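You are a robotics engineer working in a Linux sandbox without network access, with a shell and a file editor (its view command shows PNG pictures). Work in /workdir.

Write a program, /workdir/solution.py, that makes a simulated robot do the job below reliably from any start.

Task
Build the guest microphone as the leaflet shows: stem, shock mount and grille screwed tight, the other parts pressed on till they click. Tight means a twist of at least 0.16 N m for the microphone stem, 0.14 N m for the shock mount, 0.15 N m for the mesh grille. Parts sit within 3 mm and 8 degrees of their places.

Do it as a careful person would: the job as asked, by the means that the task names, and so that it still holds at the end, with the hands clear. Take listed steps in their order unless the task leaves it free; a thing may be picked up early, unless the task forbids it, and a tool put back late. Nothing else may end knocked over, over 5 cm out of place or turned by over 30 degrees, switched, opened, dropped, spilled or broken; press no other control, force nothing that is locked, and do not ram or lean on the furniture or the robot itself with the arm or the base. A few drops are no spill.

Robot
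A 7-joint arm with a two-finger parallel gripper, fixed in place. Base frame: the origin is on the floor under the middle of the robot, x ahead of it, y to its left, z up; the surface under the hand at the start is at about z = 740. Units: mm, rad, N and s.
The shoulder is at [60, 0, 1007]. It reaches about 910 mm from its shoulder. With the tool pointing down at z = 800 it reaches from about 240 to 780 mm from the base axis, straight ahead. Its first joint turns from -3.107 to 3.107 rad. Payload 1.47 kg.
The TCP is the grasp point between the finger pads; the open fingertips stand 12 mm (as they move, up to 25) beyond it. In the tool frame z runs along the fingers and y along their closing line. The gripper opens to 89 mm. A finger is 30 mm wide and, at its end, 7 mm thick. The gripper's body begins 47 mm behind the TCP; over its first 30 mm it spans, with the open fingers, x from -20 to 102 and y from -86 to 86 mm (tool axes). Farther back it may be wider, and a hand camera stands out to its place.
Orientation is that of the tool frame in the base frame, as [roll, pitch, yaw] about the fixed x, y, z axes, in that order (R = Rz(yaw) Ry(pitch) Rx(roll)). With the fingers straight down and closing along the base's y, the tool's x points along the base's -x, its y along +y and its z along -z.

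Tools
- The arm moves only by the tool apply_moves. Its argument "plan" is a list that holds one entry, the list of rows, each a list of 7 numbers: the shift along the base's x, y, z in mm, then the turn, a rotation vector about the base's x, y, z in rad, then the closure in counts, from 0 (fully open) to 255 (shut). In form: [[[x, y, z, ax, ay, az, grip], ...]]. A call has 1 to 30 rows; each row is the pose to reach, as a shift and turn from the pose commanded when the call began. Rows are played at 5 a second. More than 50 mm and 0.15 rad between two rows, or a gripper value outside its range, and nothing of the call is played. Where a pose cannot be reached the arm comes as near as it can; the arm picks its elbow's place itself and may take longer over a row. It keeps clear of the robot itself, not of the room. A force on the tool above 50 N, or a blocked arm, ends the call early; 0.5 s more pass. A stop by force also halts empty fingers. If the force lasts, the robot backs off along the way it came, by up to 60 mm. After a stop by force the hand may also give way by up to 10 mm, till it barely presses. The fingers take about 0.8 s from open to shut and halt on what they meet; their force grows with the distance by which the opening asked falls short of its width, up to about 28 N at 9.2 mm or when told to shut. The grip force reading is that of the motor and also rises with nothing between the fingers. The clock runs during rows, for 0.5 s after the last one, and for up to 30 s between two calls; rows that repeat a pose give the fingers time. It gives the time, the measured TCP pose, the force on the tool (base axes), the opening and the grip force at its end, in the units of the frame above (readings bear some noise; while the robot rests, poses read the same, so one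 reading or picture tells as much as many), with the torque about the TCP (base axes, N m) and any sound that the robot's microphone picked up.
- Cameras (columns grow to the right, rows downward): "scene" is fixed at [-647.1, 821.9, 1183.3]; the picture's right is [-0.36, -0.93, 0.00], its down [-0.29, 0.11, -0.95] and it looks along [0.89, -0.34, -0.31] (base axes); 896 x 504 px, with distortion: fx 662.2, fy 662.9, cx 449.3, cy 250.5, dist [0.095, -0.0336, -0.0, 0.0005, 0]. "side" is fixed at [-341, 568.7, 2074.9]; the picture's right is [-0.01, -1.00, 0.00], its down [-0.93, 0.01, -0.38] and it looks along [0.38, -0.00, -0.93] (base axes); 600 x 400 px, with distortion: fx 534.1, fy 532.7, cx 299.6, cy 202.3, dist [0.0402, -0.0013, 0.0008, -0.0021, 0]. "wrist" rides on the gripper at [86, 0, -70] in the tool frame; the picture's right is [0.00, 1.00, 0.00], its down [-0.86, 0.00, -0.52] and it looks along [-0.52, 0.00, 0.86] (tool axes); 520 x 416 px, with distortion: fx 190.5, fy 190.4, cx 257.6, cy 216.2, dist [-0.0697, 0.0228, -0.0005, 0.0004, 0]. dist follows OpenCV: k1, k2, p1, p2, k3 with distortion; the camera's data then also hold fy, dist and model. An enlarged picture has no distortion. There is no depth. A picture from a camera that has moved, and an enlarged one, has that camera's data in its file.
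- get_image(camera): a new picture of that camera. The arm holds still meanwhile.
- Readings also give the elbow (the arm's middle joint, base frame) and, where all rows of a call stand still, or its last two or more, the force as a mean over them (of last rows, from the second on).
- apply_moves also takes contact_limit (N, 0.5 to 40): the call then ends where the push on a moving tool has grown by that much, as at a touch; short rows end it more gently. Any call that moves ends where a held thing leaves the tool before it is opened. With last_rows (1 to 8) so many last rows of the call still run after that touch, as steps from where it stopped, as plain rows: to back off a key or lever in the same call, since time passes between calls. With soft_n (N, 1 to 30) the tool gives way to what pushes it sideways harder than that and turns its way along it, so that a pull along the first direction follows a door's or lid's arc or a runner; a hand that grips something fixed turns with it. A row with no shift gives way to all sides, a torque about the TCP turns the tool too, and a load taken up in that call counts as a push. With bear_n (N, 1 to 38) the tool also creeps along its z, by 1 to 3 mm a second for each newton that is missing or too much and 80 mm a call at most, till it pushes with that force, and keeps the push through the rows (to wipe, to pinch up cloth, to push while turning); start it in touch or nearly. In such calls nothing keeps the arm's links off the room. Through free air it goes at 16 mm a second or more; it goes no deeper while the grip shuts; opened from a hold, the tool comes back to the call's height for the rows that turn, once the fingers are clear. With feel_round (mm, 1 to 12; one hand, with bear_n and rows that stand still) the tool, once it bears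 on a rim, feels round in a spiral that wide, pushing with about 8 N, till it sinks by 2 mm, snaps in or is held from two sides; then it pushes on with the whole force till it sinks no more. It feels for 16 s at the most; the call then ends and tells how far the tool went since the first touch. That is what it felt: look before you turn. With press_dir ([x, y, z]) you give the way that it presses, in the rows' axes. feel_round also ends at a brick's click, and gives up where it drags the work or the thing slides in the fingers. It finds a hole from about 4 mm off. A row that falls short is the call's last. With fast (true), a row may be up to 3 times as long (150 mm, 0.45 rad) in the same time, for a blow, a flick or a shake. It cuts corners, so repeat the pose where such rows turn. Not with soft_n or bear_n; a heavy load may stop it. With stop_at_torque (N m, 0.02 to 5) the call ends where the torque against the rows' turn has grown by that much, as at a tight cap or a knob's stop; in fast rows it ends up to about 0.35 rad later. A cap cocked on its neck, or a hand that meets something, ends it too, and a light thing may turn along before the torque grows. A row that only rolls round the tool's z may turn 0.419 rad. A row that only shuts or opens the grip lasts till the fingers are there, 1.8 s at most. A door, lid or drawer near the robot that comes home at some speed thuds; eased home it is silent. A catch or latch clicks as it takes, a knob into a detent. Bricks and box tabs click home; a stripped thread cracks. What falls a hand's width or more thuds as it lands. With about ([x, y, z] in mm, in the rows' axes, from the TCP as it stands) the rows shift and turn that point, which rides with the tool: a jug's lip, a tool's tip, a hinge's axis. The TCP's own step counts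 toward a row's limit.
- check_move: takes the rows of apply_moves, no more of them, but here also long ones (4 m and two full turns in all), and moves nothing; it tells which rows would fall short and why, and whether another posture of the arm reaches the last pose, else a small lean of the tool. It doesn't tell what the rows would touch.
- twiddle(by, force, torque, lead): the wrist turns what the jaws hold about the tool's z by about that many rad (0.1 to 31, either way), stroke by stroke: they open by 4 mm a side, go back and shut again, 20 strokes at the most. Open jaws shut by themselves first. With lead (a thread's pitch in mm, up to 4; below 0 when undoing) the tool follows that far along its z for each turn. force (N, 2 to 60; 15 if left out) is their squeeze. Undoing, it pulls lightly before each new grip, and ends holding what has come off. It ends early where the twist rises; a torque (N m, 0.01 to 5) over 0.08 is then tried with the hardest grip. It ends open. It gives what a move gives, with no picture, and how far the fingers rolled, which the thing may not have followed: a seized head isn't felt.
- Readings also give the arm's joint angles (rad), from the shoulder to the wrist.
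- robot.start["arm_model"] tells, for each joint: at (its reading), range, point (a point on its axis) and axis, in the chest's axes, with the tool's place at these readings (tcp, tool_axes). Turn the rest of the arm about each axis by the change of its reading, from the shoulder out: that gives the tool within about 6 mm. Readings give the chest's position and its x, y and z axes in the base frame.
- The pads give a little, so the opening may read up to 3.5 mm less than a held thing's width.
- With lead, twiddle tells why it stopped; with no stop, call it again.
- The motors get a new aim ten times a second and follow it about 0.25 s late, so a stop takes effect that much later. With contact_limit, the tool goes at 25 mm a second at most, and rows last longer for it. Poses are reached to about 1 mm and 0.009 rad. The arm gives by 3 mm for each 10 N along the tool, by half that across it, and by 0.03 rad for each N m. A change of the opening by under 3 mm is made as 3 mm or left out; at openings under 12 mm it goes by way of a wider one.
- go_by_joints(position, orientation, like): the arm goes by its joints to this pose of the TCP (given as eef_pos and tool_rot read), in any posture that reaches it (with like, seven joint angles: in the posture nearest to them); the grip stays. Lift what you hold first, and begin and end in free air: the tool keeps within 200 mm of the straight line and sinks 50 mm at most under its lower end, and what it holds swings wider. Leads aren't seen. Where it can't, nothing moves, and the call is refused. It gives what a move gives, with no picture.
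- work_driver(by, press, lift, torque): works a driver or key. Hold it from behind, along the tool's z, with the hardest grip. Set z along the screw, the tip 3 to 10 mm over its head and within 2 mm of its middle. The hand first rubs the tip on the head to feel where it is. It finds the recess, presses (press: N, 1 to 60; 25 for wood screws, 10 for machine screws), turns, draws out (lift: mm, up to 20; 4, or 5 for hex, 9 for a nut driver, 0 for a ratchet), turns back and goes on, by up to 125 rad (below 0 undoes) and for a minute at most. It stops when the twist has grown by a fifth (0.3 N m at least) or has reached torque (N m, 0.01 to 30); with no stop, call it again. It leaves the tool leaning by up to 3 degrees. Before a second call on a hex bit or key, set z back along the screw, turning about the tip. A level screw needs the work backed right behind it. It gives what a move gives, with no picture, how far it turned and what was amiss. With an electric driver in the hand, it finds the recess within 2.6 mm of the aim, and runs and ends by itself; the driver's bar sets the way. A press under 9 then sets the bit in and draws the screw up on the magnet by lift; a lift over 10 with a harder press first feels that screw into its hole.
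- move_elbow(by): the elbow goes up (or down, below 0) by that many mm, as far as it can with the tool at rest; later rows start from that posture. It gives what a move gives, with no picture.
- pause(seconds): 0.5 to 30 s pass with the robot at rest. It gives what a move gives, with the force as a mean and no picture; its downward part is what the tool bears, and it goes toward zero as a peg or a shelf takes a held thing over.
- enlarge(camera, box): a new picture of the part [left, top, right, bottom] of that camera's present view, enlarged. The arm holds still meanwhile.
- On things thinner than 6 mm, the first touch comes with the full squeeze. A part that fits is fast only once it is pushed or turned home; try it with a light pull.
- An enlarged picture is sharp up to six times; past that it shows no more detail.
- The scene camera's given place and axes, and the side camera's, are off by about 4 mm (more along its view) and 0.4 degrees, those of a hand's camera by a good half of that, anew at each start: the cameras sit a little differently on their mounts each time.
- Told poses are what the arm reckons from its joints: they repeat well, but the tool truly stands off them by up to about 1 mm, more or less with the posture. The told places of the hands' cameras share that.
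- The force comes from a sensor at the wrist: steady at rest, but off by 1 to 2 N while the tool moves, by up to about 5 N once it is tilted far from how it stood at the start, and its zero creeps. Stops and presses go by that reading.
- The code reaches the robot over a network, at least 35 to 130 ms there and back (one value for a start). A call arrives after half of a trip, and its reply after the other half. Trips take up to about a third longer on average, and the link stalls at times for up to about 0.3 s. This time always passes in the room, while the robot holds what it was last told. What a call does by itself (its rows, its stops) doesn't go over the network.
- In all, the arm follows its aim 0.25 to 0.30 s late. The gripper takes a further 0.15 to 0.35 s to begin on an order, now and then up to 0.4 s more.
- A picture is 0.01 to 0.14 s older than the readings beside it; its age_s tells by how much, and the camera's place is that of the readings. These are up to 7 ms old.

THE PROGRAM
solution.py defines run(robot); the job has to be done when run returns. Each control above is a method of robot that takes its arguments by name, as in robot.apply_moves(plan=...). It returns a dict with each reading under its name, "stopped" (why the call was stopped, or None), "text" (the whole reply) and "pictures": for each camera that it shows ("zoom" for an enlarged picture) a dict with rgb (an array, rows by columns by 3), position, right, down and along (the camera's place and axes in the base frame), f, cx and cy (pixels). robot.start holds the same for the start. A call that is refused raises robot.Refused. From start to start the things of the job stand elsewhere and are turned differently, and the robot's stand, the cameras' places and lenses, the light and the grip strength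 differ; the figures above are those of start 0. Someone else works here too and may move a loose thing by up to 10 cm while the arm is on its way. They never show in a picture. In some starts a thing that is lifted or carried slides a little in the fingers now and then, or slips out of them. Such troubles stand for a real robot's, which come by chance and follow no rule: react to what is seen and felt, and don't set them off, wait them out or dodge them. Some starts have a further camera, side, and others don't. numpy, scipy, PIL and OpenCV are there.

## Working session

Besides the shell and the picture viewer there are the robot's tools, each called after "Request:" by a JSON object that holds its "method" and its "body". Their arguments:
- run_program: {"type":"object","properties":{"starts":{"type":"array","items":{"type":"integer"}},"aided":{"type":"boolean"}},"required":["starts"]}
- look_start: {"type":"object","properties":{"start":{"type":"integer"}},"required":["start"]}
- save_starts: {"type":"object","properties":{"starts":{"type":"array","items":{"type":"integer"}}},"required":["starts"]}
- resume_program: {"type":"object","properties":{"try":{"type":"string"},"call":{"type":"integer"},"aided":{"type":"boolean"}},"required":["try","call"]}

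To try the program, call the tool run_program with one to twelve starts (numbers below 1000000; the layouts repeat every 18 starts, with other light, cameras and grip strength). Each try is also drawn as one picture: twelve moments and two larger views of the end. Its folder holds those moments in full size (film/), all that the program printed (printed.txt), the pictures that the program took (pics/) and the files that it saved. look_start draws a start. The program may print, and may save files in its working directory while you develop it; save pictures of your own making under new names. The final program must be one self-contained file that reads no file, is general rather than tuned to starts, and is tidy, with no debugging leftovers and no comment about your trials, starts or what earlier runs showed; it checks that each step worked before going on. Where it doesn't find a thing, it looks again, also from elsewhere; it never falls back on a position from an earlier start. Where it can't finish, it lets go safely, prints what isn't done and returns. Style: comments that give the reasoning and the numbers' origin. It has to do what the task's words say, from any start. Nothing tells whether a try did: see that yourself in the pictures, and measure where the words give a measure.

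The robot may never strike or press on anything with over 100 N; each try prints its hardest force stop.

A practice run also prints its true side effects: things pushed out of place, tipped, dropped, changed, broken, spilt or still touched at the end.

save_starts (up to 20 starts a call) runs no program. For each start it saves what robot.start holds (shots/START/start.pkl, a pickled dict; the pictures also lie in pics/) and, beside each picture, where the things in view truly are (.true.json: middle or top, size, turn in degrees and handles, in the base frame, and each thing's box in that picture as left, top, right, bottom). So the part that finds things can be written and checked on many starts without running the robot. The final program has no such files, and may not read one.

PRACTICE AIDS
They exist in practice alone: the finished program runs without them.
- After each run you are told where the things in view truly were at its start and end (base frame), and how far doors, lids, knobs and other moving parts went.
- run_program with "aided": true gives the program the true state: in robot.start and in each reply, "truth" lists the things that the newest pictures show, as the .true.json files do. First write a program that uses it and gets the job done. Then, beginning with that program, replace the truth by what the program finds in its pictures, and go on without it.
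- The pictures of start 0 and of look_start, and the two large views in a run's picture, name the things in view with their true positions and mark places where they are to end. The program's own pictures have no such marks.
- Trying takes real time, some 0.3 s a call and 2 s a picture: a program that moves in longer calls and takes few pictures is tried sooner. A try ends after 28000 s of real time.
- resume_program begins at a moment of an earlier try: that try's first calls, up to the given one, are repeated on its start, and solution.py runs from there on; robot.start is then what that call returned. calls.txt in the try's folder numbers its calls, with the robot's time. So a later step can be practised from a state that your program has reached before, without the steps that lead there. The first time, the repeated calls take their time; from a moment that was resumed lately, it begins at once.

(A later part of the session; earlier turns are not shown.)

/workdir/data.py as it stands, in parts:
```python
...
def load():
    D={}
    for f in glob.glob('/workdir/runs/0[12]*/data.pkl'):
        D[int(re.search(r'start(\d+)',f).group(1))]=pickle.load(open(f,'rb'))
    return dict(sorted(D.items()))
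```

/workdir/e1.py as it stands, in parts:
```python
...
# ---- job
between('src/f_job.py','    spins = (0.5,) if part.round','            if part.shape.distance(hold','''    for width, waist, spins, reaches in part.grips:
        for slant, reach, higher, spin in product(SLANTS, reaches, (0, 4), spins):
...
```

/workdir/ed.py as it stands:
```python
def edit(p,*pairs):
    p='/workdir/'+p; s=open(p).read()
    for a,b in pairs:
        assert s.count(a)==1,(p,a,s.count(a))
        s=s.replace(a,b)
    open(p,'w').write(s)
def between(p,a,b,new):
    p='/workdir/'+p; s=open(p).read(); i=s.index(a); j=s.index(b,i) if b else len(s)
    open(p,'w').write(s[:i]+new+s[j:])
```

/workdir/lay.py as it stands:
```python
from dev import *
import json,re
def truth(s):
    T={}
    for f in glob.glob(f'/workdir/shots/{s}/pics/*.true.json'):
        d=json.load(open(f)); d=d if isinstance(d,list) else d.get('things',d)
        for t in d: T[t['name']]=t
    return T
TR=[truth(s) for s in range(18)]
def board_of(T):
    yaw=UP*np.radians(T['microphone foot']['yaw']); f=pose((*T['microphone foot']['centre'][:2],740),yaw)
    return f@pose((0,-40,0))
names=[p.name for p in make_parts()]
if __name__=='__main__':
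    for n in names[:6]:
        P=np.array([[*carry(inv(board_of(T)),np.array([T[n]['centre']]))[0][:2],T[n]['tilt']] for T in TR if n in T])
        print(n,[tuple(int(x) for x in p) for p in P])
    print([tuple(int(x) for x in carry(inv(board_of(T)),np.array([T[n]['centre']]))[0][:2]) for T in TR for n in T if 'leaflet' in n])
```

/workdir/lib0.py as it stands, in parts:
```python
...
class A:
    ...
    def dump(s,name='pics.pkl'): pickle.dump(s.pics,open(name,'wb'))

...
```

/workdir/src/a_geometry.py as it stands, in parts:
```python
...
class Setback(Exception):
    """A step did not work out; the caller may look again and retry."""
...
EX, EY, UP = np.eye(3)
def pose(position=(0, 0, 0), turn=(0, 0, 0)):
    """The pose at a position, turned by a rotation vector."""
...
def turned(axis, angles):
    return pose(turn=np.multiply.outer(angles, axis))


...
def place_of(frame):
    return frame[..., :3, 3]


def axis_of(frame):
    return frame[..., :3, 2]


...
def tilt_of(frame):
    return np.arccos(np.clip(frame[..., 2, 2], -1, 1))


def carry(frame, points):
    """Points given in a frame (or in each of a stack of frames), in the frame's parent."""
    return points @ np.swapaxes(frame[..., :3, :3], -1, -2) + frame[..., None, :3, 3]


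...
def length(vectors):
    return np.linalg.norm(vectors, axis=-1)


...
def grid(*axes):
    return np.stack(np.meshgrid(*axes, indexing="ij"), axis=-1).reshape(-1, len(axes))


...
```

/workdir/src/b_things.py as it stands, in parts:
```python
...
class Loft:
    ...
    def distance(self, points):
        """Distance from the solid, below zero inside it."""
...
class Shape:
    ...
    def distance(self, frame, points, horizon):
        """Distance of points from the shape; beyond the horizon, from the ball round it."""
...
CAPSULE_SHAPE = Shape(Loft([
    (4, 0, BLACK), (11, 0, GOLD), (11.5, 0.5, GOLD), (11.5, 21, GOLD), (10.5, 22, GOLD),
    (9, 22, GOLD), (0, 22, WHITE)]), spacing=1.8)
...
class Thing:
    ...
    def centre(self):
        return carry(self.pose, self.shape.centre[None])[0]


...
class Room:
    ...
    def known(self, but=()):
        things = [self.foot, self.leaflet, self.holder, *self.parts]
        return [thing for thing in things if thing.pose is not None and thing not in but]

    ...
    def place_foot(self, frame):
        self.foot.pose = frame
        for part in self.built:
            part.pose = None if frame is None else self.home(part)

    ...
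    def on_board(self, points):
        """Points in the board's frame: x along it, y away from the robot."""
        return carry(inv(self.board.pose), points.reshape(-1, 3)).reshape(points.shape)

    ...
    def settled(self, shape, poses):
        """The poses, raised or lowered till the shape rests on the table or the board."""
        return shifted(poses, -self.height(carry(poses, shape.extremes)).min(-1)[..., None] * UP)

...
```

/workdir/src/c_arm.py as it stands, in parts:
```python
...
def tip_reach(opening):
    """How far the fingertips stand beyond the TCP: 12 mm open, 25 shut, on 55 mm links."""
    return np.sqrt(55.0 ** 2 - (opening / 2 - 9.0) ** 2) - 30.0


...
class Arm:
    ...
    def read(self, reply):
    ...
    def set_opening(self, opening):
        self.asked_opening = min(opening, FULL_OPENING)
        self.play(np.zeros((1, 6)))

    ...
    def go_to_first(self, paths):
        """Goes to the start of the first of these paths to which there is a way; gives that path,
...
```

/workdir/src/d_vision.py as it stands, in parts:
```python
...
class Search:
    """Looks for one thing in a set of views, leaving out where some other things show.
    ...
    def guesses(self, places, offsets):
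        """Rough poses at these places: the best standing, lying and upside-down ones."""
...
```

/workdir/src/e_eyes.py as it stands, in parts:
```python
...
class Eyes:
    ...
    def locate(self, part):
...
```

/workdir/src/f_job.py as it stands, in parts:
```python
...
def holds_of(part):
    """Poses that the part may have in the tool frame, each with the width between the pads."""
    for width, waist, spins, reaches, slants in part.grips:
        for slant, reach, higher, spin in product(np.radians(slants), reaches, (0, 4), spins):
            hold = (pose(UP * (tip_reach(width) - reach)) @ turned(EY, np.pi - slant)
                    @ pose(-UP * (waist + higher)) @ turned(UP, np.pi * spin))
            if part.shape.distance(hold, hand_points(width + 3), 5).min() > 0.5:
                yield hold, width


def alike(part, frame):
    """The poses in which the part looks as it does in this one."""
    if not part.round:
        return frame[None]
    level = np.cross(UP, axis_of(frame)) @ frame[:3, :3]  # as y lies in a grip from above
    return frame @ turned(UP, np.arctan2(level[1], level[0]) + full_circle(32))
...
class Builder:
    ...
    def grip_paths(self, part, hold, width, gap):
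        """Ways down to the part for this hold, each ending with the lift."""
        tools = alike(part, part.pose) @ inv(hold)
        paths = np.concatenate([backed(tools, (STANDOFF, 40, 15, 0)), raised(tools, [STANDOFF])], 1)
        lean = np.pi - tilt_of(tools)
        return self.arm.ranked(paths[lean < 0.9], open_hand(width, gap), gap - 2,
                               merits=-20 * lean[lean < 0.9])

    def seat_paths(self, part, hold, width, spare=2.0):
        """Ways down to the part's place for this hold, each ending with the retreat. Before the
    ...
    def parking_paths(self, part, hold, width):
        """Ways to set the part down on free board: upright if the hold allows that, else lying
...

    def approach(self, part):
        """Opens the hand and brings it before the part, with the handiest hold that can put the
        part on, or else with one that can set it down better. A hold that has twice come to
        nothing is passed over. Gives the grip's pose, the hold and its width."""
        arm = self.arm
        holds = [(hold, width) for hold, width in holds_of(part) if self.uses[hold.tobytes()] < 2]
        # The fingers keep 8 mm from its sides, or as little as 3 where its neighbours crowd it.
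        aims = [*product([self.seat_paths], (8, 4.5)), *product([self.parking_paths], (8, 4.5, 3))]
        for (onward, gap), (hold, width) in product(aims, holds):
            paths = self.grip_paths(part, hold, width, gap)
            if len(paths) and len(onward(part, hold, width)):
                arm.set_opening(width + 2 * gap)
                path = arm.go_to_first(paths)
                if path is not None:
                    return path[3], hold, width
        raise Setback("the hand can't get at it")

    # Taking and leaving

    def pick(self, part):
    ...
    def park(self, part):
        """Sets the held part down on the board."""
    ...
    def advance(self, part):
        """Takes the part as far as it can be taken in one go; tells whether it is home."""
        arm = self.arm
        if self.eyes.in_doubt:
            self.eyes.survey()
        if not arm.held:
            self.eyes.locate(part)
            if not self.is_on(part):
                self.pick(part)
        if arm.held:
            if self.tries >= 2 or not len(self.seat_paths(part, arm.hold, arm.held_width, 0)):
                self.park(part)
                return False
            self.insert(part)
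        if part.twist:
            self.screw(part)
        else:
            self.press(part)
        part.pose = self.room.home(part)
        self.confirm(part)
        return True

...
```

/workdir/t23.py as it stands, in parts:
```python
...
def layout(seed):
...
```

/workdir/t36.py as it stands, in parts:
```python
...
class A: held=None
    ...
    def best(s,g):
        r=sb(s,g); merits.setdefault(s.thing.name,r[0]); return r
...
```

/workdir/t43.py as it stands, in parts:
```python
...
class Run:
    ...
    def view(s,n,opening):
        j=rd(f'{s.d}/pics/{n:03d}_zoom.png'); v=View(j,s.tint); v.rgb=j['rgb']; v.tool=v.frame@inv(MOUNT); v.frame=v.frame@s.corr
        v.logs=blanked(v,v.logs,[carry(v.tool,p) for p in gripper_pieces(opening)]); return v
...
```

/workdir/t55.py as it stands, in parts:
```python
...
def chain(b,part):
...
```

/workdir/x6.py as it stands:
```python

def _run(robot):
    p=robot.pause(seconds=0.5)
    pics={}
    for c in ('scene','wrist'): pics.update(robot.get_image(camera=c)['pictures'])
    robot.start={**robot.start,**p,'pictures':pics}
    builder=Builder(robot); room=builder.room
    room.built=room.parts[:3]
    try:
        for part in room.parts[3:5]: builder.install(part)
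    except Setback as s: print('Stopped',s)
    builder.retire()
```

```bash
cd /workdir && sed -n '286,330p' runs/088_start346/calls.txt | tr '\n' ';'; echo; grep -n "" runs/089_start346/log.txt | sed -n '/advance microphone capsule/,/advance mesh/p' | cut -c1-230 | sed 's/q=\[[^]]*\]//'
```

```text
286 469.2 s check_move;287 470.3 s move_elbow;288 472.8 s apply_moves;289 472.9 s enlarge;290 472.9 s enlarge;291 473.2 s enlarge;292 475.4 s apply_moves;293 475.4 s enlarge;294 475.5 s enlarge;295 476.7 s apply_moves;296 477.9 s apply_moves;297 479.3 s apply_moves;298 481.2 s apply_moves;299 483.8 s apply_moves;300 490.9 s apply_moves;301 493.5 s apply_moves;302 494.7 s apply_moves;303 496.7 s apply_moves;304 498.6 s apply_moves;305 500.6 s apply_moves;306 502.5 s apply_moves;307 504.5 s apply_moves;308 506.5 s apply_moves;309 509.0 s apply_moves;310 510.2 s apply_moves;311 511.6 s apply_moves;312 512.9 s apply_moves;313 513.1 s check_move;314 514.3 s apply_moves;315 514.3 s enlarge;316 515.5 s apply_moves;317 517.9 s apply_moves;318 518.1 s check_move;319 523.0 s apply_moves;320 523.1 s enlarge;321 523.1 s enlarge;322 523.3 s check_move;323 525.0 s apply_moves;324 525.1 s enlarge;325 525.1 s enlarge;326 525.2 s check_move;327 527.2 s apply_moves;328 527.3 s enlarge;329 527.3 s enlarge;330 527.4 s check_move;
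274:advance microphone capsule cpu=56
275:inspect microphone capsule cpu=56
276:  #252 t=405.3 n=24 [158.08  24.55 -98.33   1.09   0.44  -0.7  106.01]  -> [568.0, 328.9, 836.7] w=51.9 F=[0.4, 0.4, 0.1] Mz=0.0   
277:  #255 t=407.5 n=7 [ 38.76  81.92   5.6    0.     0.     0.52 106.01]  -> [607.2, 410.9, 842.5] w=51.9 F=[0.2, 0.2, -0.1] Mz=0.0   
278:  #258 t=412.6 n=21 [-34.19 -57.48  -5.14   0.    -0.01   2.31 106.01]  -> [572.5, 354.1, 837.8] w=51.9 F=[0.5, 0.5, 0.2] Mz=0.0   
279:  #259 t=413.9 n=4 [ -6.16  -9.44  -1.73  -0.01  -0.     0.31 106.01]  -> [566.8, 343.8, 835.7] w=51.9 F=[0.0, 0.1, -0.2] Mz=0.01   
280:  inspect True 1.27 microphone capsule c=[565.3 336.8 754.7] tilt=20.0 err=[0.3 0.8 0.7] true tilt=20
281:pick microphone capsule cpu=58
282:approach microphone capsule cpu=58
283:  #261 t=416.1 n=1 [  0.     0.     0.     0.     0.     0.   143.26]  -> [566.6, 344.2, 835.7] w=38.7 F=[0.2, 0.2, 0.0] Mz=0.01   
284:  #263 t=417.3 n=1 [0] {'by': 80} -> [566.3, 344.4, 836.1] w=38.7 F=[0.1, -0.1, 0.1] Mz=0.0   
285:  #264 t=421.2 n=16 [ 29.14  -7.2    1.2    0.27   0.28   1.57 143.26]  -> [594.8, 336.9, 836.9] w=38.7 F=[0.5, 0.2, -0.2] Mz=0.04   
286:  approach slant=0 lean=20 hold=[-0.    0.   28.94]
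287:  check True 0.78 pic 265 microphone capsule c=[565.8 337.1 754.7] tilt=20.1 err=[0.8 1.1 0.7] true tilt=20
288:  #266 t=422.5 n=3 [ -2.29   0.48  -8.99  -0.     0.     0.   143.26]  -> [593.3, 338.1, 828.1] w=38.7 F=[0.3, 0.1, -0.2] Mz=0.04   
289:  #267 t=425.3 n=3 [-19.3   -0.95 -50.91  -0.     0.    -0.01 143.26] {'contact_limit': 3.5} -> [573.6, 336.7, 776.3] w=38.7 F=[0.4, 0.2, 0.2] Mz=0.03   
290:  #268 t=426.5 n=3 [ -1.66   0.43  -4.75   0.01  -0.     0.   143.26] {'contact_limit': 3.5} -> [572.2, 336.6, 771.9] w=38.7 F=[0.0, 0.4, 0.1] Mz=0.06   
291:  #269 t=427.9 n=1 [  0.   0.   0.   0.   0.   0. 255.]  -> [572.1, 336.8, 772.1] w=22.8 F=[-0.1, 0.1, 0.2] Mz=0.04   
292:  way_in microphone capsule wanted=79 got=47 at [-55. 139.  15.]
293:  #270 t=429.9 n=7 [  0.   0.  10.   0.   0.   0. 255.] {'contact_limit': 6} -> [572.5, 336.9, 781.8] w=22.8 F=[0.2, 0.1, -0.4] Mz=0.04   
294:  #271 t=432.7 n=3 [-47.64  -0.05  30.3   -0.    -0.     0.   255.  ] {'contact_limit': 8} -> [524.8, 336.6, 812.3] w=22.8 F=[0.4, 0.0, -0.1] Mz=0.02   
295:insert microphone capsule cpu=58
296:  #273 t=434.0 n=1 [0] {'by': 80} -> [524.7, 336.7, 812.0] w=22.8 F=[0.0, 0.1, -0.8] Mz=0.03   
297:  #274 t=436.6 n=10 [-57.19 -71.81 199.51  -0.04  -0.35  -0.21 255.  ]  -> [467.9, 264.7, 1011.6] w=22.8 F=[0.3, 0.2, -0.1] Mz=0.01   
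298:  hold True H0=0.80 H1=0.80 pic 275 moved [0.36 0.51 0.33 0.01 0.01 0.  ] microphone capsule c=[467.6 265.1 992.8] tilt=0.6 err=[0.6 0.1 0.8] true tilt=1 tool err [-0.5  0.2 -0.8]
299:  check True 0.69 pic 277 microphone foot c=[466.2 280.9 763. ] tilt=0.0 err=[ 1.2 -0.1  0. ] true tilt=0 yaw=-90.0/-90.0
300:  check False 0.00 pic 275 microphone stem c=[466.2 252.9 799. ] tilt=0.0 err=[ 1.2 -0.1  0. ] true tilt=0
301:  check True 0.74 pic 275 shock mount c=[465.7 252.9 846. ] tilt=0.0 err=[ 0.7 -0.1 -0. ] true tilt=0
302:  check True 0.64 pic 275 microphone body c=[465.8 253.4 889.5] tilt=0.0 err=[ 0.8  0.4 -0.5] true tilt=0
303:  #278 t=439.2 n=2 [ -1.87 -11.88 -32.75   0.01  -0.01   0.   255.  ] {'contact_limit': 6} -> [465.5, 253.0, 979.2] w=22.8 F=[0.3, 0.2, -0.3] Mz=0.01   
304:  hold True H0=0.73 H1=0.65 pic 279 moved [-0.28  0.41 -0.26  0.01  0.01  0.  ] microphone capsule c=[465.7 253.9 960.6] tilt=0.2 err=[0.7 0.9 0.6] true tilt=0 tool err [-0.5  1.1 -0.6]
305:  check False 0.00 pic 279 microphone stem c=[465.8 253.4 799. ] tilt=0.0 err=[0.8 0.4 0. ] true tilt=0
306:  check True 0.70 pic 279 shock mount c=[466.7 253.  846. ] tilt=0.0 err=[ 1.7 -0.  -0. ] true tilt=0
307:  check True 0.61 pic 279 microphone body c=[466.1 253.5 889.5] tilt=0.0 err=[ 1.1  0.5 -0.5] true tilt=0
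308:  #281 t=440.6 n=1 [  0.49  -0.46  -9.61  -0.     0.     0.   255.  ] {'contact_limit': 6} -> [466.4, 252.4, 969.0] w=22.8 F=[0.3, 0.2, -0.4] Mz=0.0   
309:  #282 t=441.8 n=3 [ -0.41   0.14   0.59   0.     0.    -0.01 255.  ]  -> [465.7, 252.2, 970.3] w=22.8 F=[0.3, 0.2, -0.3] Mz=0.01   
310:  #283 t=444.3 n=11 [  0.29   0.34 -15.71   0.     0.     0.   255.  ] {'contact_limit': 3.5} -> [466.0, 252.8, 960.9] w=22.8 F=[0.1, 0.0, 0.5] Mz=0.01   stopped in row 10: the forc
311:  inserted over_seat=2.3
312:press microphone capsule cpu=59
313:  #284 t=446.3 n=7 [  0.   0.   0.   0.   0.   0. 255.] {'bear_n': 6, 'soft_n': 1} -> [466.0, 253.0, 960.7] w=22.8 F=[-0.2, -1.2, 6.5] Mz=0.0   
314:  #285 t=448.3 n=7 [  0.   0.   0.   0.   0.   0. 255.] {'bear_n': 11, 'soft_n': 1} -> [466.2, 252.8, 960.6] w=22.8 F=[-0.9, -0.8, 11.0] Mz=0.0   
315:  #286 t=450.2 n=7 [  0.   0.   0.   0.   0.   0. 255.] {'bear_n': 16, 'soft_n': 1} -> [466.1, 252.6, 960.4] w=22.8 F=[-0.7, -0.6, 15.2] Mz=0.0   
316:  #287 t=452.2 n=7 [  0.   0.   0.   0.   0.   0. 255.] {'bear_n': 21, 'soft_n': 1} -> [466.3, 252.6, 955.3] w=22.8 F=[-0.4, -0.8, 18.4] Mz=0.0   
317:  #288 t=454.8 n=10 [  0.     0.    15.75   0.     0.     0.   255.  ] {'contact_limit': 10.5} -> [464.9, 251.8, 957.0] w=22.8 F=[4.9, 2.8, -2.8] Mz=0.0   
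318:  #289 t=456.8 n=1 [  0.     0.     0.     0.     0.     0.   160.45]  -> [465.7, 251.9, 956.5] w=32.7 F=[0.3, 0.0, 0.1] Mz=0.0   
319:  #290 t=458.1 n=4 [ -0.08  -0.38  70.     0.     0.     0.   160.45]  -> [463.1, 250.2, 1028.1] w=32.7 F=[0.0, 0.0, -0.1] Mz=0.0   
320:  #291 t=459.3 n=1 [  0.   0.   0.   0.   0.   0. 255.]  -> [463.0, 250.2, 1028.2] w=0.0 F=[0.2, 0.0, 0.0] Mz=0.01   
321:  #293 t=460.8 n=4 [  3.21   3.51  19.37  -0.     0.    -0.2  255.  ]  -> [466.4, 254.2, 1048.1] w=0.0 F=[0.3, 0.1, 0.0] Mz=0.01   
322:  check True 0.79 pic 294 microphone capsule c=[465.7 252.9 942.3] tilt=0.1 err=[0.7 0.9 0.3] true tilt=0
323:  #295 t=464.0 n=4 [ -0.74  -1.32 -64.53  -0.    -0.     0.   255.  ] {'contact_limit': 3.5} -> [465.9, 252.5, 982.6] w=0.0 F=[0.3, 0.1, 0.0] Mz=0.01   
324:  #296 t=466.2 n=9 [ -0.24   0.38 -12.29  -0.    -0.01   0.   255.  ] {'contact_limit': 3.5} -> [466.2, 253.0, 977.0] w=0.0 F=[0.0, 0.1, 0.7] Mz=0.01   stopped in row 8: the force o
325:  #297 t=468.1 n=7 [  0.   0.   0.   0.   0.   0. 255.] {'bear_n': 6, 'soft_n': 1} -> [466.4, 253.2, 976.8] w=0.0 F=[0.1, 0.1, 6.3] Mz=0.0   
326:  #298 t=470.1 n=7 [  0.   0.   0.   0.   0.   0. 255.] {'bear_n': 11, 'soft_n': 1} -> [466.5, 253.5, 976.7] w=0.0 F=[0.1, -0.4, 10.7] Mz=0.01   
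327:  #299 t=472.1 n=7 [  0.   0.   0.   0.   0.   0. 255.] {'bear_n': 16, 'soft_n': 1} -> [467.0, 253.3, 976.5] w=0.0 F=[-0.4, -0.1, 15.0] Mz=0.0   
328:  #300 t=474.0 n=7 [  0.   0.   0.   0.   0.   0. 255.] {'bear_n': 21, 'soft_n': 1} -> [466.9, 253.3, 976.3] w=0.0 F=[-0.5, 0.0, 20.6] Mz=0.0   
329:  #301 t=476.0 n=7 [  0.   0.   0.   0.   0.   0. 255.] {'bear_n': 26, 'soft_n': 1} -> [466.8, 253.1, 975.4] w=0.0 F=[-1.2, -0.9, 26.7] Mz=0.01  snap 
330:  #302 t=478.6 n=10 [  0.    0.   19.5   0.    0.    0.  255. ] {'contact_limit': 13.0} -> [462.4, 251.2, 976.6] w=0.0 F=[0.2, 0.2, -0.1] Mz=0.0   
331:  #303 t=479.9 n=4 [  0.   0.  70.   0.   0.   0. 255.]  -> [462.6, 250.3, 1046.9] w=0.0 F=[0.5, 0.0, 0.1] Mz=0.0   
332:  check True 0.84 pic 304 microphone capsule c=[466.1 253.4 940.5] tilt=0.1 err=[1.1 0.4 0.5] true tilt=0
333:advance mesh grille cpu=60
```

```bash
cd /workdir && cat > t75.py <<'E'
import glob,re,collections
C=collections.defaultdict(collections.Counter); ex=[]
for f in sorted(glob.glob('runs/0[5-8]*/log.txt')):
    T=open(f).read().split('\n')
    idx=[i for i,l in enumerate(T) if l.startswith('advance')]+[len(T)]
    for a,b in zip(idx,idx[1:]):
        B=T[a:b]; ins=[i for i,l in enumerate(B) if l.startswith('insert')]
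        if not ins: continue
        name=B[ins[0]][7:].split(' cpu')[0]; rest=B[ins[0]:]
        end=[i for i,l in enumerate(rest) if l.startswith('  inserted') or l.startswith('SETBACK')]
        I='\n'.join(rest[:end[0]]) if end else ''
        kind='round' if 'feel_round' in I else 'soft' if "'bear_n': 4" in I else 'direct'
        sb=[l for l in rest if l.startswith('SETBACK')]
        C[name][kind,sb[0].split(': ')[1][:22] if sb else 'ok']+=1
        if kind=='round': ex.append((f[5:-8],name,sb[0].split(': ')[1] if sb else 'ok'))
for n,c in C.items(): print(n,dict(c))
for e in ex: print(e)
E
python t75.py
```

```text
microphone stem {('direct', 'it slipped out of the '): 2, ('round', 'ok'): 20, ('direct', 'ok'): 57, ('soft', 'ok'): 20, ('round', 'it is not to be seen o'): 1, ('round', 'it did not go on'): 2}
shock mount {('direct', 'ok'): 68, ('direct', 'there is no way to its'): 1, ('soft', 'ok'): 21, ('round', 'ok'): 10, ('direct', 'it slipped out of the '): 1}
microphone body {('direct', 'ok'): 78, ('round', 'ok'): 20, ('direct', 'it has shifted in the '): 1, ('direct', 'the foot is no longer '): 1, ('round', 'it is not to be seen o'): 1, ('direct', 'it slipped out of the '): 2, ('direct', 'it touched something o'): 2}
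microphone capsule {('direct', 'ok'): 80, ('round', 'ok'): 8, ('round', 'it is not to be seen o'): 1, ('soft', 'ok'): 11}
mesh grille {('direct', 'ok'): 91, ('round', 'ok'): 3, ('round', 'it did not go on'): 1, ('soft', 'ok'): 4, ('round', 'it is not to be seen o'): 2}
foam cover {('direct', 'ok'): 84, ('direct', 'it is not to be seen o'): 19, ('direct', 'the pads no longer fee'): 4, ('direct', 'it does not sit in the'): 1}
pop screen {('direct', 'ok'): 99}
('055_start80', 'microphone stem', 'ok')
('055_start81', 'microphone capsule', 'ok')
('056_start88', 'microphone stem', 'ok')
('056_start88', 'microphone body', 'ok')
('056_start90', 'microphone stem', 'ok')
('056_start91', 'microphone body', 'ok')
('060_start89', 'microphone capsule', 'it is not to be seen on its place')
('060_start89', 'mesh grille', 'ok')
('060_start93', 'microphone body', 'ok')
('060_start94', 'microphone stem', 'ok')
('060_start94', 'microphone body', 'ok')
('060_start94', 'microphone capsule', 'ok')
('060_start97', 'microphone body', 'ok')
('060_start97', 'mesh grille', 'ok')
('061_start98', 'microphone stem', 'ok')
('062_start106', 'microphone body', 'it is not to be seen on its place')
('062_start107', 'microphone stem', 'it is not to be seen on its place')
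('062_start107', 'shock mount', 'ok')
('062_start108', 'microphone stem', 'ok')
('062_start109', 'microphone body', 'ok')
('063_start114', 'microphone capsule', 'ok')
('063_start115', 'microphone stem', 'ok')
('063_start115', 'microphone body', 'ok')
('063_start117', 'microphone stem', 'ok')
('064_start119', 'microphone body', 'ok')
('064_start121', 'microphone stem', 'ok')
('064_start123', 'microphone body', 'ok')
('064_start124', 'microphone stem', 'ok')
('064_start125', 'shock mount', 'ok')
('064_start125', 'microphone body', 'ok')
('065_start128', 'microphone stem', 'ok')
('065_start130', 'microphone stem', 'it did not go on')
('065_start132', 'mesh grille', 'it did not go on')
('066_start133', 'microphone body', 'ok')
('066_start135', 'shock mount', 'ok')
('066_start139', 'microphone capsule', 'ok')
('067_start136', 'microphone body', 'ok')
('067_start141', 'microphone body', 'ok')
('067_start143', 'shock mount', 'ok')
('067_start144', 'microphone stem', 'ok')
('067_start144', 'microphone capsule', 'ok')
('067_start145', 'shock mount', 'ok')
('069_start146', 'microphone stem', 'it did not go on')
('069_start146', 'microphone stem', 'ok')
('069_start146', 'microphone body', 'ok')
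('069_start147', 'microphone stem', 'ok')
('069_start148', 'microphone stem', 'ok')
('069_start150', 'microphone body', 'ok')
('069_start152', 'shock mount', 'ok')
('071_start153', 'shock mount', 'ok')
('071_start153', 'microphone body', 'ok')
('071_start157', 'mesh grille', 'it is not to be seen on its place')
('071_start158', 'microphone body', 'ok')
('076_start157', 'shock mount', 'ok')
('076_start160', 'microphone body', 'ok')
('076_start162', 'microphone stem', 'ok')
('076_start165', 'microphone stem', 'ok')
('076_start165', 'shock mount', 'ok')
('076_start165', 'microphone body', 'ok')
('077_start166', 'microphone stem', 'ok')
('077_start166', 'microphone capsule', 'ok')
('077_start167', 'mesh grille', 'ok')
('077_start168', 'shock mount', 'ok')
('077_start169', 'microphone stem', 'ok')
('077_start169', 'microphone capsule', 'ok')
('077_start171', 'microphone body', 'ok')
('077_start176', 'microphone stem', 'ok')
('079_start315', 'microphone capsule', 'ok')
('079_start315', 'mesh grille', 'it is not to be seen on its place')
```

```bash
cd /workdir && sed -n 1,60p t55.py; sed -n 1,60p src/c_arm.py
```

```text
from t23 import *
from collections import defaultdict
def chain(b,part):
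    arm=b.arm; out=''; b.uses.clear()
    for n in range(4):
        holds=[(h,w) for h,w in holds_of(part) if b.uses[h.tobytes()]<2]
        aims=[*product([b.seat_paths],(8,4.5)),*product([b.parking_paths],(8,4.5,3))]
        for (onward,gap),(hold,width) in product(aims,holds):
            paths=b.grip_paths(part,hold,width,gap)
            if len(paths):
                on=onward(part,hold,width)
                if len(on): break
        else: return out+'X'
        if onward==b.seat_paths: return out+'S'
        b.uses[hold.tobytes()]+=1
        part.pose=on[0][2]@hold; out+='P%d'%round(np.degrees(tilt_of(part.pose))/90)
    return out+'L'
if __name__=='__main__':
  which=[int(c) for c in sys.argv[3]]; stance=[int(c) for c in sys.argv[4]]
  res=defaultdict(Counter)
  for seed in range(int(sys.argv[1]),int(sys.argv[2])):
    b=layout(seed); room=b.room; B=room.board.pose; rng=np.random.default_rng(seed+999)
    for i,part in enumerate(room.parts[:6]):
        if i in which:
          for st in stance:
            while True:
                P=B@pose((rng.uniform(-300,300),rng.uniform(-165,150),30))@turned(UP,rng.uniform(0,7))@turned(EY,np.radians((0,96 if i==0 else 90,180)[st]))@pose(-part.shape.centre)
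                P=room.settled(part.shape,P)
                if room.distance(carry(P,part.shape.edges),ignore=[part]).min()>8: break
            part.pose=P; at=room.on_board(part.centre).round(); air=room.distance(carry(P,part.shape.edges),ignore=[part]).min()
            r=chain(b,part); res[part.name,st][r]+=1
            if r[-1]!='S': print(seed,part.name,st,r,at,'air',round(air),flush=True)
        room.built.append(part); room.place_foot(room.foot.pose)
  for k,v in res.items(): print(k,dict(v))


# ----------------------------------------------------------------------------------------------
# The arm
# ----------------------------------------------------------------------------------------------

FULL_OPENING = 89.0
FINGER_HALF_WIDTH = 15.0
HAND_DOWN = turned(EY, np.pi)  # fingers down; the camera is on the -x side and looks along +x
SAFE_Z = 1040.0  # TCP height at which the fingertips pass 10 mm or more over the leaflet


def tip_reach(opening):
    """How far the fingertips stand beyond the TCP: 12 mm open, 25 shut, on 55 mm links."""
    return np.sqrt(55.0 ** 2 - (opening / 2 - 9.0) ** 2) - 30.0


def box_points(x, y, z, spacing):
    """Points on the faces of a box with the given ranges."""
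    axes = [np.linspace(a, b, int(np.ceil(abs(b - a) / spacing)) + 1) for a, b in (x, y, z)]
    points = grid(*axes)
    return points[np.any((points == points.min(0)) | (points == points.max(0)), axis=1)]


def gripper_pieces(opening):
    """The gripper's outside in the tool frame, from the data sheet and from pictures of it."""
    tip, pad = tip_reach(opening), opening / 2
    width = (-FINGER_HALF_WIDTH, FINGER_HALF_WIDTH)
    finger = np.concatenate([box_points(width, (pad, pad + 7), (tip - 16, tip), 8),
                             grid([-5, 5], [pad + 14], [tip - 20, tip - 9]),  # a rib on its back
                             box_points(width, (pad, pad + 14), (tip - 60, tip - 28), 16)])
    knuckle = box_points((-12, 12), (pad + 14, 57 + opening / 3), (-90, tip - 60), 24)
    palm = box_points((-25, 25), (-52, 52), (-75, -47), 26)
    return [finger, finger * [1, -1, 1], knuckle, knuckle * [1, -1, 1], palm]


def hand_points(opening):
    return np.concatenate([
        *gripper_pieces(opening),
        box_points((-38, 38), (-52, 52), (-150, -95), 28),  # housing
        box_points((-58, -38), (-16, 16), (-119, -80), 20),  # the box on its back
        box_points((-38, 38), (-58, 58), (-200, -170), 39),  # flange and its plug
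        box_points((72, 104), (-17, 17), (-102, -60), 17),  # camera
        box_points((50, 80), (-15, 15), (-135, -115), 30),  # its bracket
    ])


LINK_RADII = np.array([55.0] * 7 + [60, 55, 48])
# A mast stands on the robot at about (-105, 170). The upper arm meets it with the first joint at
# 1.85, and turns of the hand can add 0.3 to what is planned.
MAST_SIDE = 1.55


class Kinematics:
    """The arm's joints, for many poses at once, with the elbow upright (third joint at zero)."""

    def __init__(self, start):
        model = start["arm_model"]
        chest = pose(start["chest position"])
        chest[:3, :3] = np.transpose(start["chest axes"])
```

```bash
cd /workdir && cat t23.py | head -50; ls runs/089_start346/o/*room.pkl
```

```text
from lay import *
import sys
RANGE=[((-220,20),(-60,40)),((-260,-100),(-145,190)),((-65,200),(-130,110)),((-60,160),(-150,140)),((190,320),(-145,150)),((175,330),(-145,145))]
def layout(seed):
    rng=np.random.default_rng(seed); s=int(rng.integers(18)); T=TR[s]
    class R: start=pickle.load(open(f'shots/{s}/start.pkl','rb')); Refused=Exception
    b=Builder(R()); room=b.room; B=room.board.pose=board_of(T)
    room.place_foot(B@pose((0,40,6))); room.holder.pose=room.parts[6].pose=B@pose((-240,50,6))
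    room.leaflet.pose=B@pose((rng.uniform(-40,100),rng.uniform(305,355),133))@turned(UP,rng.uniform(-.25,.25))@pose(-LEAFLET_SHAPE.centre)
    for i,(p,(X,Y)) in enumerate(zip(room.parts,RANGE)):
        while True:
            lie=i in(0,2) or rng.random()<(0.06 if i==3 else 0)
            P=B@pose((rng.uniform(*X),rng.uniform(*Y),30))@turned(UP,rng.uniform(0,7))@turned(EY,np.radians((96 if i==0 else 90)*lie))@pose(-p.shape.centre)
            P=room.settled(p.shape,P)
            if room.distance(carry(P,p.shape.edges)).min()>10: break
        p.pose=P
    return b
def solve(b,part):
    holds=list(holds_of(part)); 
    for k,onward in enumerate((b.seat_paths,b.parking_paths)):
        for gap in (8,4):
            for hold,width in holds:
                paths=b.grip_paths(part,hold,width,gap)
                if len(paths) and len(onward(part,hold,width)): return f"{'SP'[k]}{gap}"
    return 'XX'
if __name__=='__main__':
  for seed in range(int(sys.argv[1]),int(sys.argv[2])):
    b=layout(seed); room=b.room; out=[]; t0=time.time()
    for part in room.parts[:6]:
        r=solve(b,part); out.append(r)
        room.built.append(part); room.place_foot(room.foot.pose)
    print(seed,*out,round(time.time()-t0),flush=True)
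runs/089_start346/o/0041_room.pkl
runs/089_start346/o/0069_room.pkl
runs/089_start346/o/0154_room.pkl
runs/089_start346/o/0221_room.pkl
runs/089_start346/o/0260_room.pkl
runs/089_start346/o/0313_room.pkl
runs/089_start346/o/0381_room.pkl
runs/089_start346/o/0451_room.pkl
```

```bash
cd /workdir && cat > t76.py <<'E'
from t43 import *
import t23, pickle
from t55 import chain
d='runs/088_start346'
R=Run(d,[24,28,33,36],(465,280,-90))
P=pickle.load(open('runs/089_start346/o/0260_room.pkl','rb'))
class Rb: start=pickle.load(open('shots/4/start.pkl','rb')); Refused=Exception
b=Builder(Rb()); room=b.room; room.board.pose=P['poses']['work board']; room.built=room.parts[:3]
for t in [room.leaflet,room.holder,*room.parts]: t.pose=P['poses'][t.name]
room.place_foot(P['poses']['microphone foot']); room.clutter=P['clutter'].astype(float)
part=room.parts[3]
vs=[R.view(n,89) for n in (571,574,578)]
s=Search(part,vs,room); m,f=s.best(s.guesses([np.array([370,96,758.])],grid(*[np.linspace(-20,20,5)]*2,[0]))); part.pose=f
print(m,part.centre.round(1),axis_of(f).round(2),room.parts[4].centre.round())
pickle.dump({t.name:t.pose for t in [room.board,*room.known()]},open('v/s346.pkl','wb'))
for hold,width in holds_of(part):
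    n=[len(b.grip_paths(part,hold,width,g)) for g in (8,4.5,3)]
    if any(n): print(round(180-np.degrees(tilt_of(hold))),place_of(hold).round(1),n,len(b.seat_paths(part,hold,width)),len(b.parking_paths(part,hold,width)))
print(chain(b,part))
print(sorted(set(round(180-np.degrees(tilt_of(h))) for h,w in holds_of(part))))
E
time python t76.py
```

```text
corr [3.81 1.71 0.43] 0.6714562517007303
1.1419130479795259 [370.7  95.9 758.6] [-1.   -0.07  0.02] [332.  71. 768.]
X
[0, 10, 15, 20, 30, 40, 65, 78, 90, 102, 115, 140, 155]
real	0m4.722s
user	0m4.967s
sys	0m0.156s
```

```bash
cd /workdir && grep -c "can't get at it" runs/0[4-8]*/printed.txt | grep -v ":0"; grep -l "slipped out\|no longer feel" runs/0[5-8]*/printed.txt | wc -l;  grep -h "slipped out" runs/0[5-8]*/printed.txt | sort | uniq -c; ls -d runs/0[5-8]* | wc -l; grep -h "Stopped" runs/0[5-8]*/printed.txt | sort | uniq -c;  grep -l "Stopped" runs/0[5-8]*/printed.txt
```

```text
runs/041_start76/printed.txt:5
runs/041_start78/printed.txt:1
runs/078_start315/printed.txt:11
runs/088_start346/printed.txt:11
36
      8 microphone body: it slipped out of the fingers
      1 microphone capsule: it slipped out of the fingers
      8 microphone stem: it slipped out of the fingers
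      3 shock mount: it slipped out of the fingers
166
      1 Stopped: the microphone body could not be put on.
      2 Stopped: the microphone capsule could not be put on.
      5 Stopped: the microphone stem could not be put on.
runs/056_start93/printed.txt
runs/070_start307/printed.txt
runs/078_start315/printed.txt
runs/081_start328/printed.txt
runs/086_start172/printed.txt
runs/086_start173/printed.txt
runs/086_start174/printed.txt
runs/088_start346/printed.txt
```

```bash
cd /workdir && PYTHONPATH=. python - <<'E'
from ed import *
edit('src/f_job.py',
('''    def approach(self, part):
        """Opens the hand and brings it before the part, with the handiest hold that can put the
        part on, or else with one that can set it down better. A hold that has twice come to
        nothing is passed over. Gives the grip's pose, the hold and its width."""
        arm = self.arm
        holds =''','''    def grip_plans(self, part):
        """Ways to take the part: the handiest holds that can put it on, then those that can set it
        down better. A hold that has twice come to nothing is passed over."""
        holds ='''),
('''                arm.set_opening(width + 2 * gap)
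                path = arm.go_to_first(paths)
                if path is not None:
                    return path[3], hold, width
        raise Setback("the hand can't get at it")

    # Taking and leaving
''','''                yield paths, hold, width, gap

    def next_to_take(self, part):
        """The part or, if the hand has no room for it, the nearest loose one, to be set aside."""
        if any(self.grip_plans(part)):
            return part
        loose = self.room.parts[len(self.room.built) + 1:-1]
        apart = {other: length(other.centre - part.centre) for other in loose
                 if other.pose is not None}
        for other in sorted(apart, key=apart.get):
            if apart[other] < 130 and any(self.grip_plans(other)):  # farther, it is no hindrance
                self.eyes.locate(other)
                return other
        raise Setback("the hand has no room to take it")

    # Taking and leaving

    def approach(self, part):
        """Opens the hand and brings it before the part. Gives the grip's pose, the hold and its
        width."""
        for paths, hold, width, gap in self.grip_plans(part):
            self.arm.set_opening(width + 2 * gap)
            path = self.arm.go_to_first(paths)
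            if path is not None:
                return path[3], hold, width
        raise Setback("the hand can't get at it")
'''),
('''                self.pick(part)
        if arm.held:
            if self.tries >= 2 or not len(self.seat_paths(part, arm.hold, arm.held_width, 0)):
                self.park(part)
''','''                self.pick(self.next_to_take(part))
        if arm.held:
            if (arm.held is not part or self.tries >= 2
                    or not len(self.seat_paths(part, arm.hold, arm.held_width, 0))):
                self.park(arm.held)
'''))
E
cat > t77.py <<'E'
"""parts that have rolled against something: t77.py a b parts target(foot|part|holder)"""
from t23 import *
from collections import defaultdict
def chain(b,part):
    out=''; b.uses.clear(); b.eyes.locate=lambda p:None
    for n in range(6):
        try: p=b.next_to_take(part)
        except Setback: return out+'X'
        paths,hold,width,gap=next(b.grip_plans(p)); b.uses[hold.tobytes()]+=1
        if p is part and len(b.seat_paths(p,hold,width)): return out+'S'
        on=b.parking_paths(p,hold,width)
        if not len(on): return out+'?'
        p.pose=on[0][2]@hold; out+=('P' if p is part else 'N')
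    return out+'L'
if __name__=='__main__':
  which=[int(c) for c in sys.argv[3]]; res=defaultdict(Counter)
  for seed in range(int(sys.argv[1]),int(sys.argv[2])):
    b=layout(seed); room=b.room; B=room.board.pose; rng=np.random.default_rng(seed+999)
    for i,part in enumerate(room.parts[:6]):
        if i in which:
          for target in sys.argv[4].split(','):
            keep={p:p.pose for p in room.parts}
            while True:
                o=room.foot if target=='foot' else room.holder if target=='holder' else room.parts[rng.integers(i+1,6)]
                a=rng.uniform(0,7); ph=a+rng.normal()*0.5+np.pi/2+np.pi*rng.integers(2)
                rs=np.arange(200,10,-1.); way=np.array([np.cos(a),np.sin(a),0])
                Ps=pose(o.centre+np.outer(rs,way))@turned(UP,ph)@turned(EY,np.radians(96 if i==0 else 90))@pose(-part.shape.centre)
                Ps=room.settled(part.shape,Ps)
                d=o.shape.distance(o.pose,carry(Ps,part.shape.edges),30).min(1)
                P=Ps[np.argmax(d<rng.uniform(0.5,8))]
                c=room.on_board(carry(P,part.shape.centre[None])[0])
                if room.distance(carry(P,part.shape.edges),ignore=[part]).min()>-0.6 and c[1]>-165: break
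            part.pose=P; air=room.distance(carry(P,part.shape.edges),ignore=[part]).min()
            r=chain(b,part); res[part.name,target][r]+=1
            if r[-1]!='S': print(seed,part.name,o.name,r,c.round(),'air',round(air),flush=True)
            for p in keep: p.pose=keep[p]
        room.built.append(part); room.place_foot(room.foot.pose)
  for k,v in res.items(): print(k,dict(v))
E
(timeout 500 python t77.py 0 20 0123 part > v/a.txt 2>&1 & timeout 500 python t77.py 0 20 0123 foot > v/b.txt 2>&1; wait); tail -20 v/a.txt; tail -4 v/b.txt
```

```text
('microphone stem', 'part') {'S': 6, 'PS': 7, 'NS': 7}
('shock mount', 'part') {'S': 17, 'NS': 1, 'PS': 2}
('microphone body', 'part') {'S': 10, 'PS': 6, 'NS': 4}
('microphone capsule', 'part') {'S': 3, 'NS': 16, 'NPS': 1}
('microphone stem', 'foot') {'S': 11, 'PS': 9}
('shock mount', 'foot') {'S': 19, 'PS': 1}
('microphone body', 'foot') {'S': 19, 'PS': 1}
('microphone capsule', 'foot') {'X': 14, 'S': 5, 'PS': 1}
```

```bash
cd /workdir && PYTHONPATH=. python - <<'E'
from ed import *
edit('src/f_job.py',
('''                yield hold, width


def alike''','''                yield hold, width
    if part.shape is CAPSULE_SHAPE:  # if it lies against the foot, only its ends are free
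        crosswise = turned(EX, np.pi / 2) @ turned(UP, np.pi / 2) @ pose(-part.shape.centre)
        for reach, aside in product((7, 3), (-8, 8)):
            yield pose((aside, 0, tip_reach(22) - reach)) @ crosswise, 22


def alike'''))
E
(timeout 500 python t77.py 0 30 3 foot,part > v/a.txt 2>&1 & timeout 500 python t77.py 0 12 0123 holder > v/b.txt 2>&1; wait); tail -12 v/a.txt; tail -4 v/b.txt
```

```text
6 microphone capsule microphone foot X [ 15. 110.  18.] air 4
7 microphone capsule microphone foot X [-97.  40.  18.] air 2
8 microphone capsule microphone foot X [ 20. 109.  18.] air 2
11 microphone capsule microphone foot X [  9. 112.  18.] air 8
17 microphone capsule microphone foot X [-72. 108.  18.] air 5
18 microphone capsule microphone foot X [ 51. 109.  18.] air 5
22 microphone capsule microphone foot X [-96.  14.  18.] air 1
23 microphone capsule microphone foot X [ 69. 110.  18.] air 5
27 microphone capsule microphone foot X [-29. 108.  18.] air 0
28 microphone capsule microphone foot X [-13. 107.  18.] air 0
('microphone capsule', 'foot') {'PS': 17, 'X': 12, 'S': 1}
('microphone capsule', 'part') {'PS': 25, 'NS': 3, 'NPS': 1, 'S': 1}
('microphone stem', 'holder') {'PS': 6, 'NX': 2, 'X': 4}
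('shock mount', 'holder') {'X': 1, 'S': 8, 'PS': 3}
('microphone body', 'holder') {'S': 5, 'PS': 5, 'X': 2}
('microphone capsule', 'holder') {'X': 10, 'PS': 2}
```

```bash
cd /workdir && sed -i 's/product((7, 3), (-8, 8))/product((7, 3), (-7, 7, -11, 11))/' src/f_job.py && (timeout 500 python t77.py 0 15 3 foot > v/a.txt 2>&1 & timeout 500 python t77.py 15 30 3 foot > v/b.txt 2>&1; wait); cat v/a.txt v/b.txt
```

```text
1 microphone capsule microphone foot X [-19. -28.  18.] air 1
2 microphone capsule microphone foot X [ 28. -33.  18.] air 7
6 microphone capsule microphone foot X [ 15. 110.  18.] air 4
7 microphone capsule microphone foot X [-97.  40.  18.] air 2
8 microphone capsule microphone foot X [ 20. 109.  18.] air 2
11 microphone capsule microphone foot X [  9. 112.  18.] air 8
('microphone capsule', 'foot') {'PS': 9, 'X': 6}
18 microphone capsule microphone foot X [ 51. 109.  18.] air 5
27 microphone capsule microphone foot X [-29. 108.  18.] air 0
28 microphone capsule microphone foot X [-13. 107.  18.] air 0
('microphone capsule', 'foot') {'PS': 11, 'X': 3, 'S': 1}
```

```bash
cd /workdir && sed -i 's/product((7, 3), (-7, 7, -11, 11))/product((7, 3, -2), (-7, 7, -11, 11, 0))/' src/f_job.py && (timeout 500 python t77.py 0 15 3 foot > v/a.txt 2>&1 & timeout 500 python t77.py 15 30 3 foot > v/b.txt 2>&1; wait); cat v/a.txt v/b.txt
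```

```text
2 microphone capsule microphone foot X [ 28. -33.  18.] air 7
6 microphone capsule microphone foot X [ 15. 110.  18.] air 4
7 microphone capsule microphone foot X [-97.  40.  18.] air 2
8 microphone capsule microphone foot X [ 20. 109.  18.] air 2
('microphone capsule', 'foot') {'PS': 11, 'X': 4}
18 microphone capsule microphone foot X [ 51. 109.  18.] air 5
27 microphone capsule microphone foot X [-29. 108.  18.] air 0
('microphone capsule', 'foot') {'PS': 13, 'X': 2}
```

```bash
cd /workdir && sed -n '395,410p' runs/088_start346/calls.txt | tr '\n' ';'; sed -i 's/room.parts\[3:5\]/room.parts[3:5]/' x6.py; cat src/[a-z]_*.py harness.py x6.py > solution.py; python -m py_compile solution.py; python t76.py | tail -8
```

```text
395 618.8 s check_move;396 620.7 s apply_moves;397 620.8 s enlarge;398 620.8 s enlarge;399 636.5 s check_move;400 638.4 s apply_moves;401 638.5 s enlarge;402 638.6 s check_move;403 640.6 s apply_moves;404 640.6 s enlarge;405 640.8 s check_move;406 643.6 s apply_moves;407 643.6 s enlarge;408 647.1 s apply_moves;409 649.5 s apply_moves;410 649.7 s check_move;corr [3.81 1.71 0.43] 0.6714562517007303
1.1419130479795259 [370.7  95.9 758.6] [-1.   -0.07  0.02] [332.  71. 768.]
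90 [-7. 11. 22.] [0, 0, 1] 0 69
90 [-11.  11.  22.] [0, 1, 1] 0 69
90 [-7. 11. 27.] [0, 1, 3] 0 69
90 [-11.  11.  27.] [0, 2, 3] 0 69
P1S
[0, 10, 15, 20, 30, 40, 65, 78, 90, 102, 115, 140, 155]
```

Request:
{"method": "resume_program", "body": {"try": "088_start346", "call": 341, "aided": true}}

```text
start 346: the program ran to its end; ended at 839 s after 174 calls; force stops 0; side effects: none; picture: runs/090_start346/film.png
truly, at the start (base frame, mm): microphone stem middle [394.0, 494.0, 759.0], turned 27.0 degrees; shock mount middle [320.0, 505.0, 768.0], turned -105.0 degrees; microphone body middle [526.0, 117.0, 767.0], turned 13.0 degrees; microphone capsule middle [564.0, 336.0, 754.0], turned 123.0 degrees; mesh grille middle [331.0, 70.0, 769.0], turned 84.0 degrees; foam cover middle [291.0, -9.0, 773.0], turned -53.0 degrees; pop screen middle [475.0, 520.0, 857.0], turned -90.0 degrees
truly, at the end (base frame, mm): microphone stem middle [467.0, 252.0, 799.0], turned 130.0 degrees; shock mount middle [467.0, 252.0, 846.0], turned -133.0 degrees; microphone body middle [467.0, 252.0, 890.0], turned 121.0 degrees; microphone capsule middle [467.0, 252.0, 940.0], turned 39.0 degrees; mesh grille middle [467.0, 252.0, 945.0], turned 111.0 degrees; foam cover middle [291.0, -9.0, 773.0], turned -53.0 degrees; pop screen middle [475.0, 521.0, 857.0], turned -90.0 degrees; microphone foot middle [468.0, 280.0, 763.0], turned -92.0 degrees; green work board middle [425.0, 281.0, 751.0], turned -90.0 degrees; guest microphone leaflet middle [760.0, 305.0, 873.0], turned -77.0 degrees
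```

```bash
cd /workdir && grep -v '^  #\|^  = \|spot' runs/090_start346/log.txt | cut -c1-170 | head -50
```

```text
advance microphone capsule cpu=1
survey  cpu=1
calibrate  cpu=14
  calibrate supports [0.67 0.69 0.71 0.73 0.57 0.54 0.59 0.52 0.58 0.48]
  correction [ 4.05  1.56 -0.38  0.    0.    0.  ]
inspect microphone capsule cpu=29
  inspect True 1.02 microphone capsule c=[370.   95.8 760.1] tilt=86.9 err=[-0.  -0.2  2.1] true tilt=90
pick microphone capsule cpu=33
approach microphone capsule cpu=33
  approach slant=90 lean=12 hold=[-11.    11.    21.96]
  check True 0.35 pic 49 microphone capsule c=[370.4  96.7 760.1] tilt=86.9 err=[0.4 0.7 2.1] true tilt=90
  way_in microphone capsule wanted=0 got=0 at [185. -57.  20.]
park microphone capsule cpu=36
  hold True H0=0.84 H1=0.84 pic 58 moved [ 0.65  0.01  0.67 -0.    0.    0.  ] microphone capsule c=[348.1 402.7 827.6] tilt=89.8 err=[1.1 1.7 2.6] true tilt=91 tool err 
advance microphone capsule cpu=36
inspect microphone capsule cpu=36
  inspect True 1.24 microphone capsule c=[349.  401.8 758.6] tilt=89.2 err=[2.  0.8 0.6] true tilt=90
pick microphone capsule cpu=38
approach microphone capsule cpu=38
  approach slant=65 lean=24 hold=[-18.13   0.    28.4 ]
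  check True 0.76 pic 76 microphone capsule c=[348.2 402.  758.5] tilt=89.2 err=[1.2 1.  0.5] true tilt=90
  way_in microphone capsule wanted=19 got=19 at [-121.  -79.   19.]
insert microphone capsule cpu=38
  hold True H0=0.57 H1=0.60 pic 85 moved [-0.27  0.22 -0.26  0.   -0.    0.  ] microphone capsule c=[478.1 258.3 992.8] tilt=0.1 err=[ 1.1 -0.7  0.8] true tilt=1 tool err
  check True 0.56 pic 87 microphone foot c=[468.9 279.2 763. ] tilt=0.0 err=[0.9 0.2 0. ] true tilt=0 yaw=-92.1/-92.0
  check False 0.00 pic 85 microphone stem c=[467.9 251.2 799. ] tilt=0.0 err=[0.9 0.2 0. ] true tilt=0
  check True 0.73 pic 85 shock mount c=[468.6 250.7 846. ] tilt=0.0 err=[ 1.6 -0.3  0. ] true tilt=0
  check True 0.68 pic 85 microphone body c=[469.1 251.  889.5] tilt=0.0 err=[ 2.1 -0.  -0.5] true tilt=0
  hold True H0=0.56 H1=0.64 pic 89 moved [0.92 0.99 0.96 0.02 0.48 0.05] microphone capsule c=[469.3 252.6 960.5] tilt=0.3 err=[1.3 0.6 0.5] true tilt=1 tool err [ 0.4  1
  check False 0.00 pic 89 microphone stem c=[469.1 251.  799. ] tilt=0.0 err=[ 2.1 -0.   0. ] true tilt=0
  check True 0.65 pic 89 shock mount c=[469.1 250.9 846. ] tilt=0.0 err=[ 2.1 -0.1  0. ] true tilt=0
  check True 0.67 pic 89 microphone body c=[469.  250.8 889.5] tilt=0.0 err=[ 2.  -0.2 -0.5] true tilt=0
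  inserted over_seat=2.6
press microphone capsule cpu=39
  check True 0.80 pic 107 microphone capsule c=[468.5 251.  941.6] tilt=0.1 err=[1.5 0.  1.6] true tilt=0
advance mesh grille cpu=39
inspect mesh grille cpu=39
  inspect True 1.12 mesh grille c=[332.1  71.9 768.8] tilt=1.5 err=[ 1.1  1.9 -0.2] true tilt=0
pick mesh grille cpu=41
approach mesh grille cpu=41
  approach slant=0 lean=1 hold=[-0.    0.   37.56]
  check True 0.46 pic 121 mesh grille c=[332.3  71.4 768.8] tilt=1.5 err=[ 1.3  1.4 -0.2] true tilt=0
  way_in mesh grille wanted=35 got=35 at [210. -95.  29.]
insert mesh grille cpu=41
  hold True H0=0.55 H1=0.56 pic 130 moved [-0.74  0.37 -0.8  -0.01  0.16  0.  ] mesh grille c=[ 474.6  241.  1019.7] tilt=0.1 err=[0.6 0.  0.7] true tilt=0 tool err [ 0.5
  check True 0.76 pic 132 microphone foot c=[468.5 280.5 763. ] tilt=0.0 err=[0.5 1.5 0. ] true tilt=0 yaw=-92.6/-92.0
  check True 0.72 pic 130 shock mount c=[467.6 251.7 846. ] tilt=0.0 err=[0.6 0.7 0. ] true tilt=0
  check True 0.63 pic 130 microphone body c=[468.  251.6 889.5] tilt=0.0 err=[ 1.   0.6 -0.5] true tilt=0
  check True 0.67 pic 130 microphone capsule c=[467.3 251.4 940. ] tilt=0.0 err=[ 0.3  0.4 -0. ] true tilt=0
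  hold True H0=0.58 H1=0.58 pic 134 moved [-0.11  0.04 -0.18 -0.    0.15  0.  ] mesh grille c=[467.3 250.8 984.3] tilt=0.1 err=[ 0.3 -0.2  0.3] true tilt=0 tool err [ 0.1
```

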